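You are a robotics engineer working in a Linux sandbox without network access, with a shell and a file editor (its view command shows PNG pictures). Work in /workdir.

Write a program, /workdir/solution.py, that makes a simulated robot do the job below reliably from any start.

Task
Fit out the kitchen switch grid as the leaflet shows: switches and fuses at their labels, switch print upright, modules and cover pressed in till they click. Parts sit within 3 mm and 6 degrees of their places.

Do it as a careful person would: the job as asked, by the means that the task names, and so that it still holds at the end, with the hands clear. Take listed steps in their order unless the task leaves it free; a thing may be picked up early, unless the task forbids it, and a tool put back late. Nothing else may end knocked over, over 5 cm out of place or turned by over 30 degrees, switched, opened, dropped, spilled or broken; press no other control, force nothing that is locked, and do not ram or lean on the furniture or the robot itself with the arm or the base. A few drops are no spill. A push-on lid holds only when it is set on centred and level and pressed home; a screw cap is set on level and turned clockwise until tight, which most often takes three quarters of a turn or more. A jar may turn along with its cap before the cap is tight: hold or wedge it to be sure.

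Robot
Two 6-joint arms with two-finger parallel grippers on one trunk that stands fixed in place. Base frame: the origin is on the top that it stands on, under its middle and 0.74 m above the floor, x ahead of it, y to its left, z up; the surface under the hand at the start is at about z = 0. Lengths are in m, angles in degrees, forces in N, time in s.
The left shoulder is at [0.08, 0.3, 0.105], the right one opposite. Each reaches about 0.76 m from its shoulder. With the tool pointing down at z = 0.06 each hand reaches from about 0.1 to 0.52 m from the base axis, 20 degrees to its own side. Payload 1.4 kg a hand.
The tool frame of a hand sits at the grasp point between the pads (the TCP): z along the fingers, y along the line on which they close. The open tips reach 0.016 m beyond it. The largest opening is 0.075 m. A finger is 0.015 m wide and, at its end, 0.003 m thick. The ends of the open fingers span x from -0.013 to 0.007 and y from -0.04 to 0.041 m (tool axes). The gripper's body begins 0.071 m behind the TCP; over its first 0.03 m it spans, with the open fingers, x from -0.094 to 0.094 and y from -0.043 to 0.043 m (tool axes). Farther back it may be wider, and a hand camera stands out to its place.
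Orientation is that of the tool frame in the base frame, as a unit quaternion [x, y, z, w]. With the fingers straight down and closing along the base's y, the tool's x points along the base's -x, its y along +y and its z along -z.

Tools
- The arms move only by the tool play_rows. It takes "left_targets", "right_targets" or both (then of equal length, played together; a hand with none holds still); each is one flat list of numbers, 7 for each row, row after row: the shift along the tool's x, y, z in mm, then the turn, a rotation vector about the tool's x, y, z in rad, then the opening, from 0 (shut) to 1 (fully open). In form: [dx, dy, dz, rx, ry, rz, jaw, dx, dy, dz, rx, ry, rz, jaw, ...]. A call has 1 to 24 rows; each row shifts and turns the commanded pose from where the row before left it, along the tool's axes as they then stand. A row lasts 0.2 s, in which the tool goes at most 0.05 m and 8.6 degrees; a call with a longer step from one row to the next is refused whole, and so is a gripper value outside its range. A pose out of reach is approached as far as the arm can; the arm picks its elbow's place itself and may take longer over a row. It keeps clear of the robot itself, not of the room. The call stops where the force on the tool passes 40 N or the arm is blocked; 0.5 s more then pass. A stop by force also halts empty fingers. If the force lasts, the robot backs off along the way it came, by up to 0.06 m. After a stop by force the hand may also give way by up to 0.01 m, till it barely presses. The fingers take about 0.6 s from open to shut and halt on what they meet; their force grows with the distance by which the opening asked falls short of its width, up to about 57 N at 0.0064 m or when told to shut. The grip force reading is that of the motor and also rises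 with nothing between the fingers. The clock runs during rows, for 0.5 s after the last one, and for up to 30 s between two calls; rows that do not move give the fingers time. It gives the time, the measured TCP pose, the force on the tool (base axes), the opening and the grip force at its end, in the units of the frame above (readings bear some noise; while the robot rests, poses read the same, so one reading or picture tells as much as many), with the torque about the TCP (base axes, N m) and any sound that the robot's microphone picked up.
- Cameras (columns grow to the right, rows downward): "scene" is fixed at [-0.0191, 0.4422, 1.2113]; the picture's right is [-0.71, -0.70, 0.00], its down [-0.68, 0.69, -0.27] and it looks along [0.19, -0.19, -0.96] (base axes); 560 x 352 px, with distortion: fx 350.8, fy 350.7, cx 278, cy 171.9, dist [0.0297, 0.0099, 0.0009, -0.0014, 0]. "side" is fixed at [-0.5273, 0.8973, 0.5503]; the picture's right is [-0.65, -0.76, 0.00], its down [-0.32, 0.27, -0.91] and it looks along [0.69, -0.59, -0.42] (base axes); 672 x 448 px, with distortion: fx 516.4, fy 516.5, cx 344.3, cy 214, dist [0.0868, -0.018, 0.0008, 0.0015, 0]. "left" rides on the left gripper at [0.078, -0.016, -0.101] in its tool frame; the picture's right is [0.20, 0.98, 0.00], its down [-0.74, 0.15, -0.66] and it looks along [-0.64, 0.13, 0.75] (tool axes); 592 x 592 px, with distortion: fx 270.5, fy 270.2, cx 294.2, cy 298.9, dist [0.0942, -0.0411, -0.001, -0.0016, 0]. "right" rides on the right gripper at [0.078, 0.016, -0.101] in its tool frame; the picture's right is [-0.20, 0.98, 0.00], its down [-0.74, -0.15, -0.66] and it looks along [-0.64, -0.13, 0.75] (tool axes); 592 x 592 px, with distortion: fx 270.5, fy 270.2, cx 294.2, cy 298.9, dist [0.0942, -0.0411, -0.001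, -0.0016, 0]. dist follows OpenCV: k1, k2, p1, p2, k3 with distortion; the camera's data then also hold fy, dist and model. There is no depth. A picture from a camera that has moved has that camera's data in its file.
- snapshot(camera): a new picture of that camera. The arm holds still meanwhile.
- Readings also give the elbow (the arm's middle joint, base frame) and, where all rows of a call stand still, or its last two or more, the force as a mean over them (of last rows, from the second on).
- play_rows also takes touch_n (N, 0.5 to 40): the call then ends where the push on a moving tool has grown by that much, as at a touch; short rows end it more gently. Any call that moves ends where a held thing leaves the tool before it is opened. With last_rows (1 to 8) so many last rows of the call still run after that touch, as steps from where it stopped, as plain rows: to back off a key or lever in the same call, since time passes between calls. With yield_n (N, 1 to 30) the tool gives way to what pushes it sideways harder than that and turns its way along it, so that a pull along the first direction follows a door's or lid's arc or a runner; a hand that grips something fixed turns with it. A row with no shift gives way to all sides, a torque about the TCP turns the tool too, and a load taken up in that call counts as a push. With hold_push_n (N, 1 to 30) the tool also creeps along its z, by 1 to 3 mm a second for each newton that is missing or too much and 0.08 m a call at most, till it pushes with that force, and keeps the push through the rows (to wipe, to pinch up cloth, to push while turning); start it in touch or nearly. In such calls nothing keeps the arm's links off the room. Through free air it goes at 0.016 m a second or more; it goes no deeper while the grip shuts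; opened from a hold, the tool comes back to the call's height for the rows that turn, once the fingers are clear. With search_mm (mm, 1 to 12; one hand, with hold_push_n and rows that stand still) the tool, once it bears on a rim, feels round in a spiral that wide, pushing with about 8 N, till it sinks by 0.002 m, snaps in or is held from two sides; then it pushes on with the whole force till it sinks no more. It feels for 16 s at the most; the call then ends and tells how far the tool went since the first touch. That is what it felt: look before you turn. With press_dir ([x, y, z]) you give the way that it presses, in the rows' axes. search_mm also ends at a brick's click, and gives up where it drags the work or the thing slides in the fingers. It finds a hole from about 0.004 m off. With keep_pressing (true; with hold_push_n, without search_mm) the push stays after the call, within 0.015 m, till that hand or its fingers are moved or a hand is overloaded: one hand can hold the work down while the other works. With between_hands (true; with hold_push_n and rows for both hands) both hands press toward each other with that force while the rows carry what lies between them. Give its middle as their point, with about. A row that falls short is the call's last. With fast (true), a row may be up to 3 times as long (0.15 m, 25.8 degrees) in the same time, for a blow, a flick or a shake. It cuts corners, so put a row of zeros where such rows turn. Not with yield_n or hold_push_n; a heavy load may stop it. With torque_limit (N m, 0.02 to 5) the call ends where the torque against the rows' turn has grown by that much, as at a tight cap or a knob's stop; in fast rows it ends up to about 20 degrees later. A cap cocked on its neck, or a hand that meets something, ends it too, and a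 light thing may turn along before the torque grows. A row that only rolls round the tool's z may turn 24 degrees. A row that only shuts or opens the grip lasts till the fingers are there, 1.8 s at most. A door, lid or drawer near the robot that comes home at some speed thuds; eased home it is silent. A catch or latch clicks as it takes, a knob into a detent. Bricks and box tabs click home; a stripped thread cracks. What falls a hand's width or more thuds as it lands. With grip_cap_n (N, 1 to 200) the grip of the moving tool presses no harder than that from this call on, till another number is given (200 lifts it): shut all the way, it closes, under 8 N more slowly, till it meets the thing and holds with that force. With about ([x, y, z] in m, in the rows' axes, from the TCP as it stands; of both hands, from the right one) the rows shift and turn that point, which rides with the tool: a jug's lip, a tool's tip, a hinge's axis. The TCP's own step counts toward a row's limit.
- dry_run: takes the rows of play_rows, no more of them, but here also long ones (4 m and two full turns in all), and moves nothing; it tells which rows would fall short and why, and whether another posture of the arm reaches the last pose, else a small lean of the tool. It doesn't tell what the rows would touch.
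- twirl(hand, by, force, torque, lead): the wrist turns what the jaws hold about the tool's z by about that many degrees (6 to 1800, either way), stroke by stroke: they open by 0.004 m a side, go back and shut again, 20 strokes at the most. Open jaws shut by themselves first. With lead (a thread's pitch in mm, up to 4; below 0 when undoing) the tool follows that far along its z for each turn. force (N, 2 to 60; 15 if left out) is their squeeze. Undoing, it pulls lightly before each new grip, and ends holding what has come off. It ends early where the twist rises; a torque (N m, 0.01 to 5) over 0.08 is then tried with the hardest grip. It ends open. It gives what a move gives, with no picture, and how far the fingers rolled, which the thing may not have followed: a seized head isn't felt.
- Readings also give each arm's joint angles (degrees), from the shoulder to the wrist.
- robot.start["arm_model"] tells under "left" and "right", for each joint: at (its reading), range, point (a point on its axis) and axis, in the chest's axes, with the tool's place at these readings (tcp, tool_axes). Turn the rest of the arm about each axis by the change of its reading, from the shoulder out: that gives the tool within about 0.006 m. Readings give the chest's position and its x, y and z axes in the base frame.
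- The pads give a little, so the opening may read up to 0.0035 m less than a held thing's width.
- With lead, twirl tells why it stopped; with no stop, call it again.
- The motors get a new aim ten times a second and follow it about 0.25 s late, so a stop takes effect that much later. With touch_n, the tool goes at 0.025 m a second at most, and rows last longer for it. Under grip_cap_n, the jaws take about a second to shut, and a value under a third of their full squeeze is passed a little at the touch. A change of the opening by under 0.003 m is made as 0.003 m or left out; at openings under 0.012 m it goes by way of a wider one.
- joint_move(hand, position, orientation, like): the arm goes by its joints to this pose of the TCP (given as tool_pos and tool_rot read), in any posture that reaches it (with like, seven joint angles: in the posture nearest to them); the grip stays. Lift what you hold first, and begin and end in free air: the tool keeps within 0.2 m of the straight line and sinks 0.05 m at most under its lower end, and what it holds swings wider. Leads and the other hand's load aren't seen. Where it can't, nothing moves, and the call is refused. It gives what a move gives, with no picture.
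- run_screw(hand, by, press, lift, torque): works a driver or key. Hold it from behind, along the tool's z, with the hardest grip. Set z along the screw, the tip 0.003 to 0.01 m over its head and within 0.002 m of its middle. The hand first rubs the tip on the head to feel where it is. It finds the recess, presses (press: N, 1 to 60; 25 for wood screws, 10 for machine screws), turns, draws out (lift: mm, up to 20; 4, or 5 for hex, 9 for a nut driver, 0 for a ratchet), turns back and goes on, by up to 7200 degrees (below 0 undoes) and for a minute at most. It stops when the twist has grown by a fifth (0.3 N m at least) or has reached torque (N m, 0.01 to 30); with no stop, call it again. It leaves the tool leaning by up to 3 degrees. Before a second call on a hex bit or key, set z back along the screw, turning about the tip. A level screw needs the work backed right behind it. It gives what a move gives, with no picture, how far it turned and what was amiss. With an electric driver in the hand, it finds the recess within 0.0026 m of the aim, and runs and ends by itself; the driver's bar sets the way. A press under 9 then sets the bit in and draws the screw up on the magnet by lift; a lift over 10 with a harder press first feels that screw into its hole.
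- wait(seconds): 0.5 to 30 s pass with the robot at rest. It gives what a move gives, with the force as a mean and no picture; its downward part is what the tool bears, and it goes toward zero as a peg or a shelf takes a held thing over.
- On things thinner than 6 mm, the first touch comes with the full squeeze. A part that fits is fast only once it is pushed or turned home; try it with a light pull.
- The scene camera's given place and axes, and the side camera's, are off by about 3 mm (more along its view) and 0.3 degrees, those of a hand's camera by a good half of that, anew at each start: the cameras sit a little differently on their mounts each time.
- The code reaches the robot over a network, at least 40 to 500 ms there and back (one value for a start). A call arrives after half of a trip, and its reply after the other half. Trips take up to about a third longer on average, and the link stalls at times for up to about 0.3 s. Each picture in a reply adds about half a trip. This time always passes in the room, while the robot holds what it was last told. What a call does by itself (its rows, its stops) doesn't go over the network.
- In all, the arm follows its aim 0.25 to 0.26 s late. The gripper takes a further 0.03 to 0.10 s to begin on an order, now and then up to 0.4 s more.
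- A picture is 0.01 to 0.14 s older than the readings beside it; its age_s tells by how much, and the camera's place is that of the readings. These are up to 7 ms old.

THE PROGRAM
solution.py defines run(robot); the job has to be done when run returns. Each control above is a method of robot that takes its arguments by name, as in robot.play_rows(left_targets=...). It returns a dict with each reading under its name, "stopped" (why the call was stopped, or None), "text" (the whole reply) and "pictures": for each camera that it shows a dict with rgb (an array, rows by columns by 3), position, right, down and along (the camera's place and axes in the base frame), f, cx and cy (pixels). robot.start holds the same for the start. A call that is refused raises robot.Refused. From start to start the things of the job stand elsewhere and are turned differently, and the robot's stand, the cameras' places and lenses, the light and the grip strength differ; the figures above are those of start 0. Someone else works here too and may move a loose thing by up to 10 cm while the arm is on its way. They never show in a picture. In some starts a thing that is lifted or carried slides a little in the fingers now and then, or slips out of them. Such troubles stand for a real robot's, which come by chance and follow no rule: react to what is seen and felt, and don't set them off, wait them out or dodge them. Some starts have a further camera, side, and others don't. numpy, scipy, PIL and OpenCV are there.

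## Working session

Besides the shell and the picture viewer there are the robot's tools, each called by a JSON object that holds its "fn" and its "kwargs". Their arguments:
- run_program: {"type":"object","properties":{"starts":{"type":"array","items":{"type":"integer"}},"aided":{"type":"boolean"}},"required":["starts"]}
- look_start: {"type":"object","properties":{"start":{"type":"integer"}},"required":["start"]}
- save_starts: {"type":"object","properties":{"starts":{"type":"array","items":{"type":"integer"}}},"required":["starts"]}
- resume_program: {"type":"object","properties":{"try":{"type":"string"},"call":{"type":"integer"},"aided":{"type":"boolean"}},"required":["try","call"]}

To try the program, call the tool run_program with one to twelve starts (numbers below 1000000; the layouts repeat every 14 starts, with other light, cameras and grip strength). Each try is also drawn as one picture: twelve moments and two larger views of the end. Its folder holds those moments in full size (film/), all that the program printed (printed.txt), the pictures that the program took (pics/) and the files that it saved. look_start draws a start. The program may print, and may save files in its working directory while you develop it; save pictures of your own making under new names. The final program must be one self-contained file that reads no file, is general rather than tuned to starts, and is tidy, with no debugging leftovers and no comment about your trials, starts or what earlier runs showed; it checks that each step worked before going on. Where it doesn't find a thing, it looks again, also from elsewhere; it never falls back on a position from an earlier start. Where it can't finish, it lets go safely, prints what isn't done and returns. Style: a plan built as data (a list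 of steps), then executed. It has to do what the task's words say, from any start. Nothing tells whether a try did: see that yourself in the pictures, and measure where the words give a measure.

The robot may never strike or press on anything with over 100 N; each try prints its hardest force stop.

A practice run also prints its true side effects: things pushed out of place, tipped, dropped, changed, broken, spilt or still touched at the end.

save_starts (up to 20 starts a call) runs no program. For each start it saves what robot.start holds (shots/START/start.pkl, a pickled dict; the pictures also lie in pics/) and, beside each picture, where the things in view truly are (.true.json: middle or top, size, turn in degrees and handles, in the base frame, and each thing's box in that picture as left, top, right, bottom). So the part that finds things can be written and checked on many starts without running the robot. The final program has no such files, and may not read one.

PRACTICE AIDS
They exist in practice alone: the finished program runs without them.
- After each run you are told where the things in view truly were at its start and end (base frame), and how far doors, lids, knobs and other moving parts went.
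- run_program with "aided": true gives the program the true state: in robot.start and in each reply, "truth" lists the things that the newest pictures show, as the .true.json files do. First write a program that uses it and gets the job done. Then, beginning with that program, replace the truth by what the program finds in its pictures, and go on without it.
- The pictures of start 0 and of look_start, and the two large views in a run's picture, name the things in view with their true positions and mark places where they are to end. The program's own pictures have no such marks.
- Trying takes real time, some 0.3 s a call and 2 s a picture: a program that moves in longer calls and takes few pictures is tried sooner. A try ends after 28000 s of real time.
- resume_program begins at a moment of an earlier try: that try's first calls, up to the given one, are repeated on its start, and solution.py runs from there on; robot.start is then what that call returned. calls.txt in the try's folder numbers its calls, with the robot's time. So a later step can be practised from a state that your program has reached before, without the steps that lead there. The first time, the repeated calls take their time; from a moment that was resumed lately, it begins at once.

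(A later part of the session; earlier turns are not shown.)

View /workdir/w/a.png

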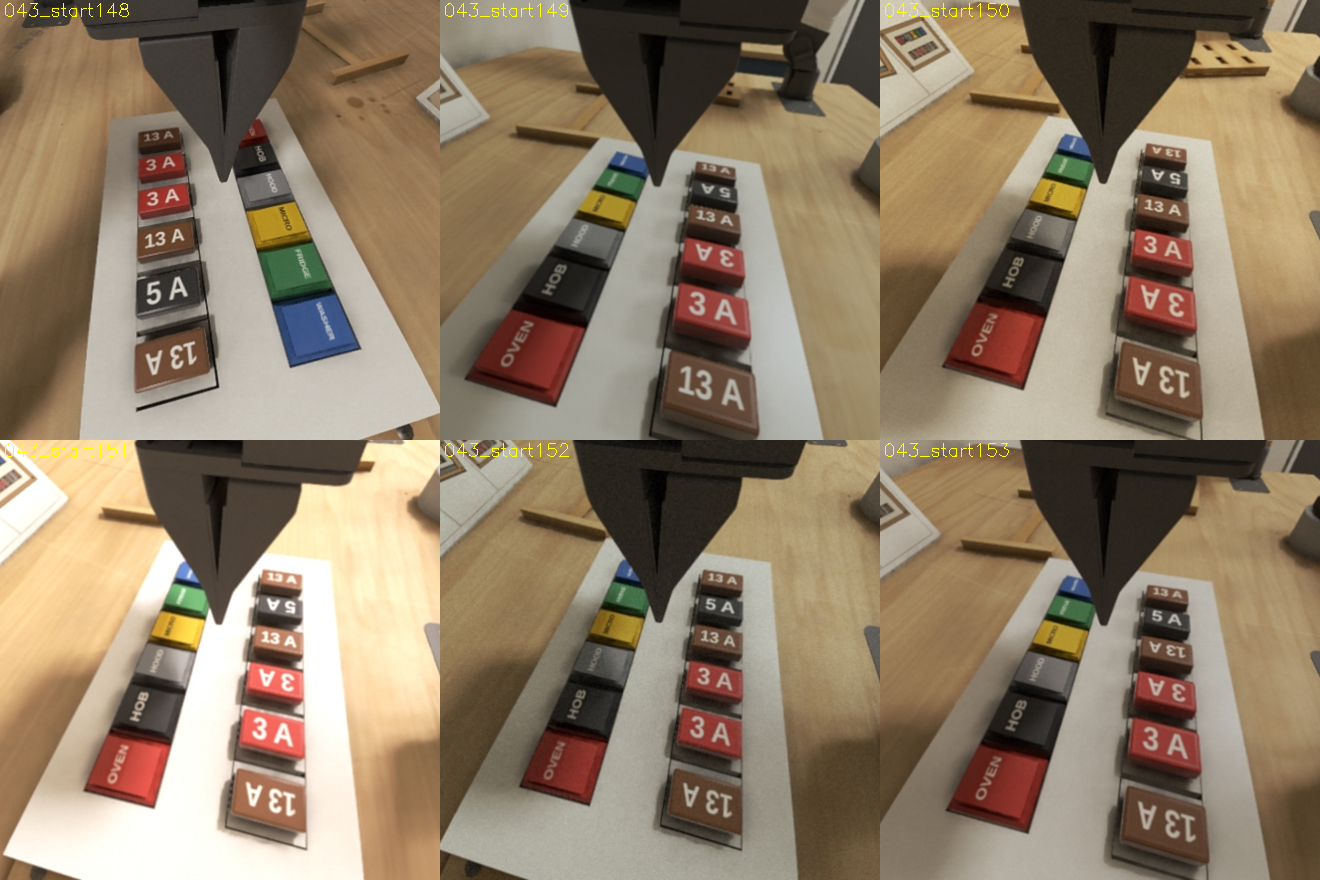

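```bash
cd /workdir && sed -n 1835,2068p solution.py
```

```text
# ---------------------------------------------------------------- the job

HOVER = 0.026                                   # of a plate over the grid, with the fingers just clear of the carriers
HOPS = [(0, 0), (1.1, 0), (-1.1, 0), (0, 0.9), (0, -0.9)]   # mm off a slot, try after try
FIRM, LIGHT = 55, 12                            # the most force, in N, for what clicks home and for what does not
TRIES = 8

Step = namedtuple("Step", "words action arguments", defaults=((),))
Laid = namedtuple("Laid", "arm q clicks")       # the hand that let go of a thing, its readings then, its clicks before


class Job(Handler):
    def __init__(self, robot):
        super().__init__(robot)
        self.laid, self.done = None, []

    def press(self, arm, most):
        """Presses harder and harder until something clicks, and eases off."""
        force, clicks = 0, arm.clicks
        with suppress(Trouble):
            while arm.clicks == clicks and force < most:
                step = 10 if not force else 5 if arm.force[2] < 30 else 2.5
                self.push(arm, force, force + step)
                force += step
            self.push(arm, force, 0)

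    def align(self, seat, height, within):
        """Brings the load so high over its seat, by sight. Gives the seat's pose as the arm sees it."""
        load, arm = self.load, self.load.arm
        for _ in range(6):
            grid = self.measure(arm, load.check(), self.assembly)
            if grid is None:
                raise Trouble("the grid does not show clearly")
            miss = untwist(inv(shift(z=height) @ grid @ seat) @ load.where())
            if np.abs(miss[:2]).max() < within and abs(miss[2]) < 3 * MM and np.abs(miss[3:]).max() < DEG:
                break
            goal = shift(z=height) @ grid @ seat @ inv(load.held)
            if miss[2] > 0.008:
                arm.glide(shift(z=0.003) @ goal)
            arm.settle(goal, load.held[:3, 3], 0.7 * within)
        return grid @ seat

    def lower(self, W, height):
        """Lowers the load to so high over its seat at W. Gives the height that it has got to."""
        load, arm = self.load, self.load.arm
        arm.follow(arm.line(shift(z=height) @ W @ inv(load.held), 0.0025))
        return (inv(W) @ load.where())[2, 3]

    def insert(self, seat):
        """Pushes the load into its slot: a module till it clicks, a carrier till it is down."""
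        load, arm, depth = self.load, self.load.arm, BODY * MM
        snaps = load.thing.form is not CARRIER
        self.travel(arm, arm.solve(shift(z=depth + 0.02) @ self.grid @ seat @ inv(load.held)))
        for x, y in HOPS:
            W, clicks = self.align(seat @ shift(x * MM, y * MM), depth + 0.003, 0.6 * MM), arm.clicks
            with suppress(Trouble):
                if self.lower(W, 0.009) < 0.014:
                    self.lower(W, 0)
                    if arm.clicks == clicks:
                        self.press(arm, FIRM if snaps else 10)
            if load.lost() or (arm.clicks > clicks if snaps else (inv(W) @ load.where())[2, 3] < 0.004):
                return self.release(GAPE, clicks)
            arm.glide(shift(z=depth + 0.005) @ W @ inv(load.held))
        raise Trouble(f"the {load.thing.name} does not go in")

    def release(self, wider, clicks):
        arm = self.load.arm
        self.laid = Laid(arm, arm.q, clicks)
        self.let_go(arm, wider)

    def seat_offset(self, thing, seat, doubt):
        """Looks at what was laid in the grid. Gives its seat's pose as the arm sees it, and how far off it lies."""
        arm, shape = self.laid.arm, thing.form.shape
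        for spin in (None, 0, 45, -45):
            view = arm.snap() if spin is None else self.look(arm, (self.grid @ seat)[:3, 3], spin)
            if view is None:
                continue
            fingers = view.blockers
            view.blockers = fingers + shape.placed(inv(view.T) @ self.grid @ seat)
            grid = self.measure(arm, view, self.assembly, good=0.25)
            if grid is not None:
                view.blockers = fingers + self.assembly.placed(inv(view.T) @ grid @ shift(z=-MM))
                T = inv(view.T) @ grid @ seat
                fit = view.track(shape, T @ shift(z=0.002), doubt)
                if fit.score > GOOD_FIT and (inv(T) @ fit.T)[2, 3] > -0.005:
                    return grid @ seat, inv(T) @ fit.T
        self.laid = None
        raise Trouble(f"the {thing.name} does not show in its place")

    def press_on(self, point, most, drag=None):
        """Presses on a point of what was laid in the grid with the shut fingers, after dragging it along."""
        arm = self.laid.arm
        home = pose(arm.tool(self.laid.q)[:3, :3], point) @ inv(AT_TIPS)
        arm.set_jaws(0)
        self.travel(arm, arm.solve(shift(z=0.025) @ home))
        arm.settle(shift(z=0.02) @ home, (0, 0, TIP), 1.5 * MM)
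        arm.follow(arm.line(home, 0.004))
        for reach in () if drag is None else (1.5, 3):
            arm.follow(arm.line(shift(*drag[:2] * reach, -0.004) @ home, 0.001))
        self.press(arm, most)
        arm.glide(shift(z=0.045) @ home)

    def clicked(self):
        return self.laid.arm.clicks > self.laid.clicks

    def fitted(self, thing, seat, weight=1.0):
        self.laid, self.assembly = None, self.assembly.plus(thing.form.shape, seat, weight)

    def fit_part(self, thing, seats):
        """A module is home when it has clicked, a carrier when it is seen to be down."""
        form = thing.form
        if not self.laid:
            self.insert(self.fetch(thing, seats))
        for slack in (0.003, 0.006, 0.006):
            if self.clicked():
                return self.fitted(thing, seats[0])
            W, off = self.seat_offset(thing, seats[0], spread(0.4, 0.4, 4, 1, 1, 0.7))
            if form is CARRIER and off[2, 3] < slack:
                return self.fitted(thing, seats[0])
            self.press_on(move(W, (0, 0, form.shape.top + off[2, 3])), LIGHT if form is CARRIER else FIRM)
        raise Trouble(f"the {thing.name} does not go home")

    def fit_plate(self, thing, seat):
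        """Lets a plate sink over the modules from as low as the fingers can hold it, nudges it on if it hangs, and
        presses it: the frame till it lies flat, the cover till it clicks."""
        form, pressed = thing.form, False
        if not self.laid:
            over = self.fetch(thing, either_way(shift(z=HOVER)))
            arm = self.load.arm
            self.travel(arm, arm.solve(shift(z=0.015) @ self.grid @ over @ inv(self.load.held)))
            self.align(over, 0, 0.5 * MM)
            self.release(0.006, arm.clicks)
        for x in (0, 0, 0.04, -0.04, 0, 0.07, -0.07, 0):
            W, off = self.seat_offset(thing, seat, spread(2, 2, 5, 4, 3, 1))
            point = (x, 0, form.shape.top)
            hangs = move(off, form.face)[:, 2].max() > point[2] + 0.005
            if self.clicked() if form is COVER else pressed and not hangs:
                return self.fitted(thing, seat, 0.3)
            if hangs:
                self.press_on(move(W @ off, point), LIGHT, move(W, point) - move(W @ off, point))
            else:
                self.press_on(move(W @ off, point), FIRM if form is COVER else LIGHT)
            pressed = not hangs
        raise Trouble(f"the {thing.name} does not go home")

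    def work_off(self, stage):
        """Does the steps of one stage, and tells whether all are done. A step that runs into trouble is taken up
        again: at once while its part is in a hand or in the grid, else after the others."""
        queue, tries = [step for step in stage if step.words not in self.done], Counter()
        while queue and tries[queue[0].words] < TRIES:
            step = queue[0]
            tries[step.words] += 1
            try:
                step.action(self, *step.arguments)
                self.done.append(queue.pop(0).words)
            except Exception as trouble:
                print(f"Could not yet {step.words}: {trouble}")
                self.recover()
                if not (self.load or self.laid):
                    queue.append(queue.pop(0))
        return not queue

    def finish(self):
        """Puts back what is still held, and parks the arms."""
        if self.load:
            with suppress(Trouble):
                self.set_down(self.load.origin)
        if self.load:
            self.let_go(self.load.arm)
        for arm in self.arms:
            if arm.busy and self.main:
                with suppress(Trouble):
                    self.park(arm)


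# ---------------------------------------------------------------- the plan, stage by stage as in the leaflet

SWITCHES = [("oven", "red"), ("hob", "black"), ("hood", "grey"),
            ("microwave", "yellow"), ("fridge", "green"), ("washer", "blue")]
FUSES = [("13 A", "brown"), ("3 A", "red"), ("3 A", "red"), ("13 A", "brown"), ("5 A", "black"), ("13 A", "brown")]


def slot(column, row, height):
    return shift((column - 2.5) * PITCH * MM, row * ROW * MM, height * MM)


def either_way(seat):
    return [seat, seat @ FLIP]


def switch_step(column):
    name, colour = SWITCHES[column]
    thing = Thing(f"{name} switch", SWITCH, colour)
    return Step(f"fit the {thing.name}", Job.fit_part, (thing, [slot(column, 1, -BODY)]))


def module_step(column):
    thing = Thing("fuse module", HOLDER, "white")
    seats = either_way(slot(column, -1, -BODY))
    return Step(f"fit the {SWITCHES[column][0]}'s {thing.name}", Job.fit_part, (thing, seats))


def fuse_step(column):
    rating, colour = FUSES[column]
    thing = Thing(f"{rating} fuse carrier", CARRIER, colour, rating)
    seats = either_way(slot(column, -1, HEAD - BODY - STEM))
    return Step(f"fit the {SWITCHES[column][0]}'s {thing.name}", Job.fit_part, (thing, seats))


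PLAN = [
    [Step("find the grid", Job.find_grid)],
    [switch_step(column) for column in (0, 1, 2)],
    [switch_step(column) for column in (3, 4, 5)],
    [module_step(column) for column in range(6)],
    [fuse_step(column) for column in (0, 1, 2)],
    [fuse_step(column) for column in (3, 4, 5)],
    [Step("lay the locking frame on", Job.fit_plate, (Thing("locking frame", FRAME, "black"), shift(z=3 * MM)))],
    [Step("press the cover on", Job.fit_plate, (Thing("cover", COVER, "white"), shift(z=7 * MM)))],
]


def run(robot):
    job = Job(robot)
    try:
        for stage in PLAN:
            if not job.work_off(stage):
                break
    except Exception as error:
        print(f"Could not go on: {error}")
    job.finish()
    left = [step.words for stage in PLAN for step in stage if step.words not in job.done]
    print("Not done: " + "; ".join(left) if left else "The grid is fitted out.")
```

```bash
cd /workdir && grep -n "raise Trouble\|suppress(Trouble)\|except " solution.py | sed -n 1,80p; grep -n "def fetch" solution.py; ls runs/042_start143/pics | wc -l; ls runs/042_start143/film
```

```text
4:fits calibrate the arms. Lengths are in m, except the drawings of the things, which are in mm.
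928:                raise Trouble(reply["stopped"] or "the arm fell short")
954:            raise Trouble("the way leads out of reach")
981:        except self.robot.Refused:
1133:            raise Trouble("the way leads out of reach")
1200:            raise Trouble("the grid does not show clearly")
1209:            with suppress(Trouble):
1213:        raise Trouble("the grid is not to be seen")
1546:        raise Trouble(f"the {thing.name} is not to be seen")
1604:            raise Trouble(f"the {self.thing.name} has slipped out")
1608:            raise Trouble(f"the {self.thing.name} has slid in the fingers")
1722:        raise Trouble(f"there is no way to bring the {thing.name} within reach")
1735:                raise Trouble(f"the {thing.name} is no longer where it was")
1750:            raise Trouble(f"the jaws did not close on the {thing.name}")
1763:            with suppress(Trouble):
1816:        raise Trouble(f"the {thing.name} does not come within reach")
1825:            with suppress(Trouble):
1856:        with suppress(Trouble):
1869:                raise Trouble("the grid does not show clearly")
1892:            with suppress(Trouble):
1900:        raise Trouble(f"the {load.thing.name} does not go in")
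1924:        raise Trouble(f"the {thing.name} does not show in its place")
1957:        raise Trouble(f"the {thing.name} does not go home")
1980:        raise Trouble(f"the {thing.name} does not go home")
1992:            except Exception as trouble:
2002:            with suppress(Trouble):
2008:                with suppress(Trouble):
2064:    except Exception as error:
1804:    def fetch(self, thing, seats):
412
00_0s.png
01_58s.png
02_96s.png
03_171s.png
04_281s.png
05_396s.png
06_610s.png
07_794s.png
08_975s.png
09_1163s.png
10_1359s.png
11_1667s.png
```

View /workdir/runs/042_start143/film.png

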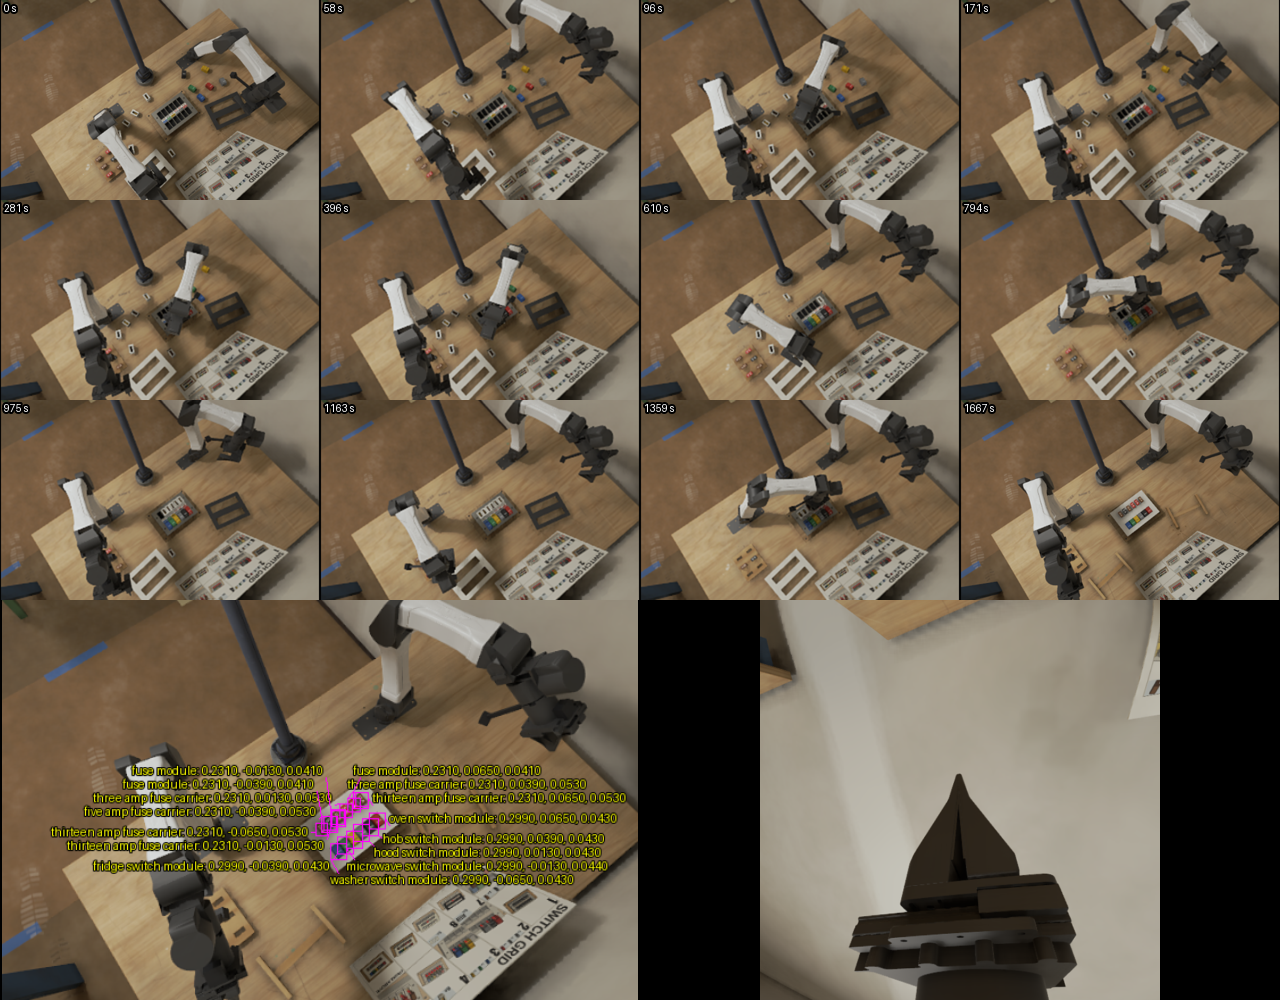

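```bash
cd /workdir && sed -n 1725,1834p solution.py; python - <<'E'
import cv2,numpy as np
a=[cv2.imread(f'/workdir/runs/043_start{s}/film.png')[:600] for s in (149,152)]
cv2.imwrite('/workdir/w/b.png',np.vstack(a))
E
```

```text
        """Takes the thing up from where it rests."""
        (_, arm, grip), shape, above = take, thing.form.shape, shift(z=APPROACH)
        fallen = not stands(W) or tilt(thing.form, W) > 3 * DEG
        self.calibrate(arm)
        arm.set_jaws(grip.width + GAPE)
        self.travel(arm, arm.solve(above @ W @ grip.pose))
        for _ in range(3):
            doubt = level(ON_BENCH + fallen * spread(0, 0, 1, 3, 3, 0), W)
            W = self.measure(arm, arm.snap(), shape, W, doubt, good=0.25)
            if W is None:
                raise Trouble(f"the {thing.name} is no longer where it was")
            distance, angle = apart(arm.tool(), above @ W @ grip.pose)
            if distance < 0.008 and angle < 6 * DEG:
                break
            arm.glide(above @ W @ grip.pose)
        arm.glide(shift(z=0.02) @ W @ grip.pose)
        arm.settle(shift(z=0.02) @ W @ grip.pose, (0, 0, TIP), 3 * MM)
        arm.glide(shift(z=0.002) @ W @ grip.pose)
        arm.settle(W @ grip.pose, (0, 0, TIP), 1.2 * MM)
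        off = untwist(inv(arm.tool() @ AT_TIPS) @ W @ grip.pose @ AT_TIPS) * (1, 0, 1, 0, 1, 0)
        self.forget(move(W, shape.middle))
        arm.set_jaws(0)
        arm.take_stock()
        width = arm.opening + 1.3 * MM
        if not (8 * MM < width if grip.askew else abs(width - grip.width) < 2.8 * MM):
            raise Trouble(f"the jaws did not close on the {thing.name}")
        self.clutter[self.cells(W[:3, 3], shape.radius + 0.02)] = np.nan
        self.load = load = Load(thing, arm, AT_TIPS @ twist(off) @ inv(grip.pose @ AT_TIPS), W, stop)
        turned = carried(level(spread(4, 4, 1, 2, 2, 0.6 * grip.askew), W), shift(*shape.middle)) * (grip.askew > 0)
        load.gauge(carried(GRASPED, inv(load.held) @ AT_TIPS) + turned)
        arm.glide(above @ arm.tool())
        if fallen:
            load.gauge_anew()

    def let_go(self, arm, wider=GAPE):
        """Opens the hand and lifts it clear; where the robot will not go straight up, it finds its own way."""
        self.load, arm.outline, arm.adrift, opening = None, FINGERTIPS, True, arm.opening + wider
        for _ in range(2):
            with suppress(Trouble):
                arm.set_jaws(opening)
                arm.take_stock()
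                return arm.glide(shift(z=APPROACH) @ arm.tool())
        arm.goal = self.raised(arm, arm.parked)
        arm.anchor()
        arm.take_stock()

    def push(self, arm, first, last):
        """Ramps a downward force on the fingertips up or down."""
        forces = np.linspace(first, last, int(abs(last - first) / (1.5 if last > first else 8)) + 2)[1:]
        tips = move(arm.tool(), (0, 0, TIP))
        arm.follow([arm.goal] * len(forces), [arm.links.torques(arm.goal, tips, -force * UP) for force in forces])

    def set_down(self, goal):
        load, arm = self.load, self.load.arm
        home = goal @ inv(load.held)
        self.fumbles.append(home)
        self.travel(arm, arm.solve(shift(z=0.015) @ home))
        load.check()
        arm.settle(shift(z=0.005) @ home, load.held[:3, 3], 3 * MM)
        arm.follow(arm.line(shift(z=-0.003) @ home, 0.002))
        self.push(arm, 0, 2)
        arm.follow([arm.q] * 2)
        self.fumbles.pop()
        self.leads[load.thing.name] = [move(goal, load.shape.middle)]
        self.let_go(arm)

    def take_up(self, thing, seats):
        """Finds the thing and picks it up: for one of its seats if that can be done, else for a stopover."""
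        W = self.find(thing)
        take, stop = next((take for take in self.direct(thing, W, seats) if self.feasible(take, W)), None), None
        if take is None:
            grips = [*thing.form.grips, *(loose_grips(thing.form, W) if thing.form.tumbles else ())]
            takes = (take for take in self.takes(thing, W, grips)[:60] if self.feasible(take, W))
            take, stop = self.stopover(thing, W, list(itertools.islice(takes, 8 if stands(W) else 24)), seats)
        self.fumbles.append(W @ take.grip.pose)
        self.pick(thing, W, take, stop)
        self.fumbles.pop()
        self.leads[thing.name].clear()

    def fetch(self, thing, seats):
        """Gets the thing into a hand that can take it to one of its seats, and gives that seat."""
        for _ in range(6):
            if self.load is None:
                self.take_up(thing, seats)
            load = self.load
            strain, seat = self.best_seat(load.arm, thing, seats, load.grip())
            if load.onward and strain < NEVER:
                return seat
            if load.stop is None and thing.form is CARRIER:
                load.stop = self.stopover(thing, load.origin, [Take(0, load.arm, load.grip())], seats)[1]
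            self.set_down(load.origin if load.stop is None else load.stop)
        raise Trouble(f"the {thing.name} does not come within reach")

    def recover(self):
        """After a trouble: measures anew how a load sits, or notes where it was lost, and brings empty hands clear."""
        self.upset, load = True, self.load
        if load:
            load.setbacks += 1
            load.onward &= load.setbacks < 2
            lost_at = load.where()[:3, 3] * (1, 1, 0)
            with suppress(Trouble):
                if not load.lost():
                    self.travel(load.arm, load.arm.solve(shift(z=0.05) @ load.origin @ inv(load.held)))
                    load.gauge_anew()
            if load.lost():
                self.losses[load.thing.name] = [lost_at, load.origin[:3, 3]]
                self.load = load = None
        for arm in self.arms:
            if arm.busy and self.main and not (load and load.arm is arm):
                self.let_go(arm)
```

View /workdir/w/b.png

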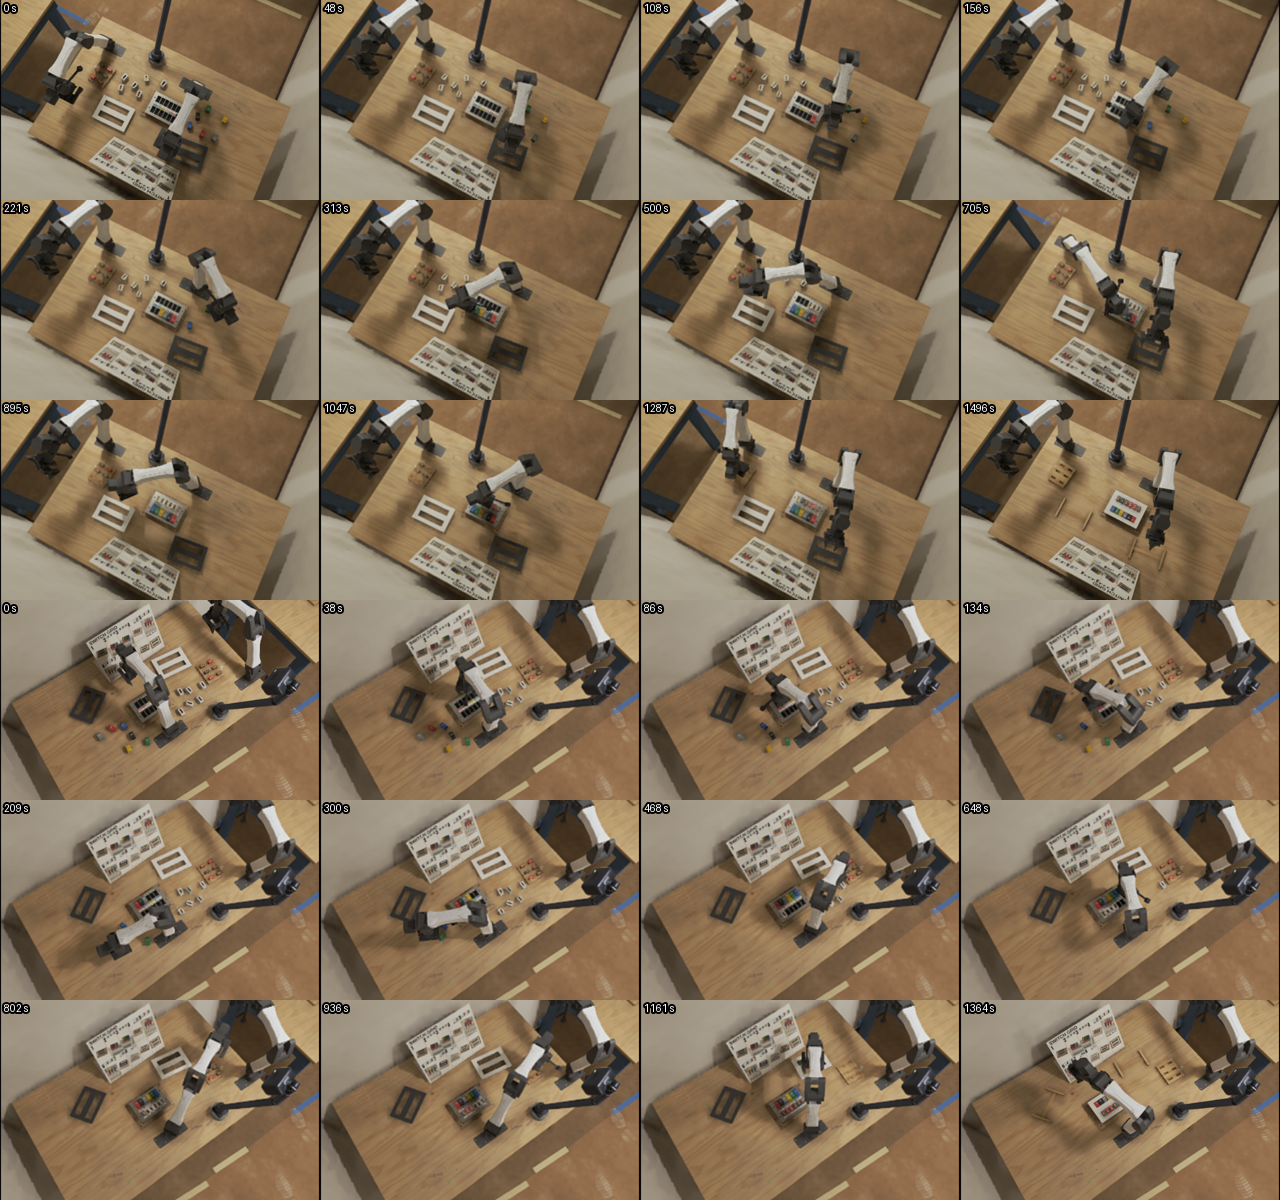

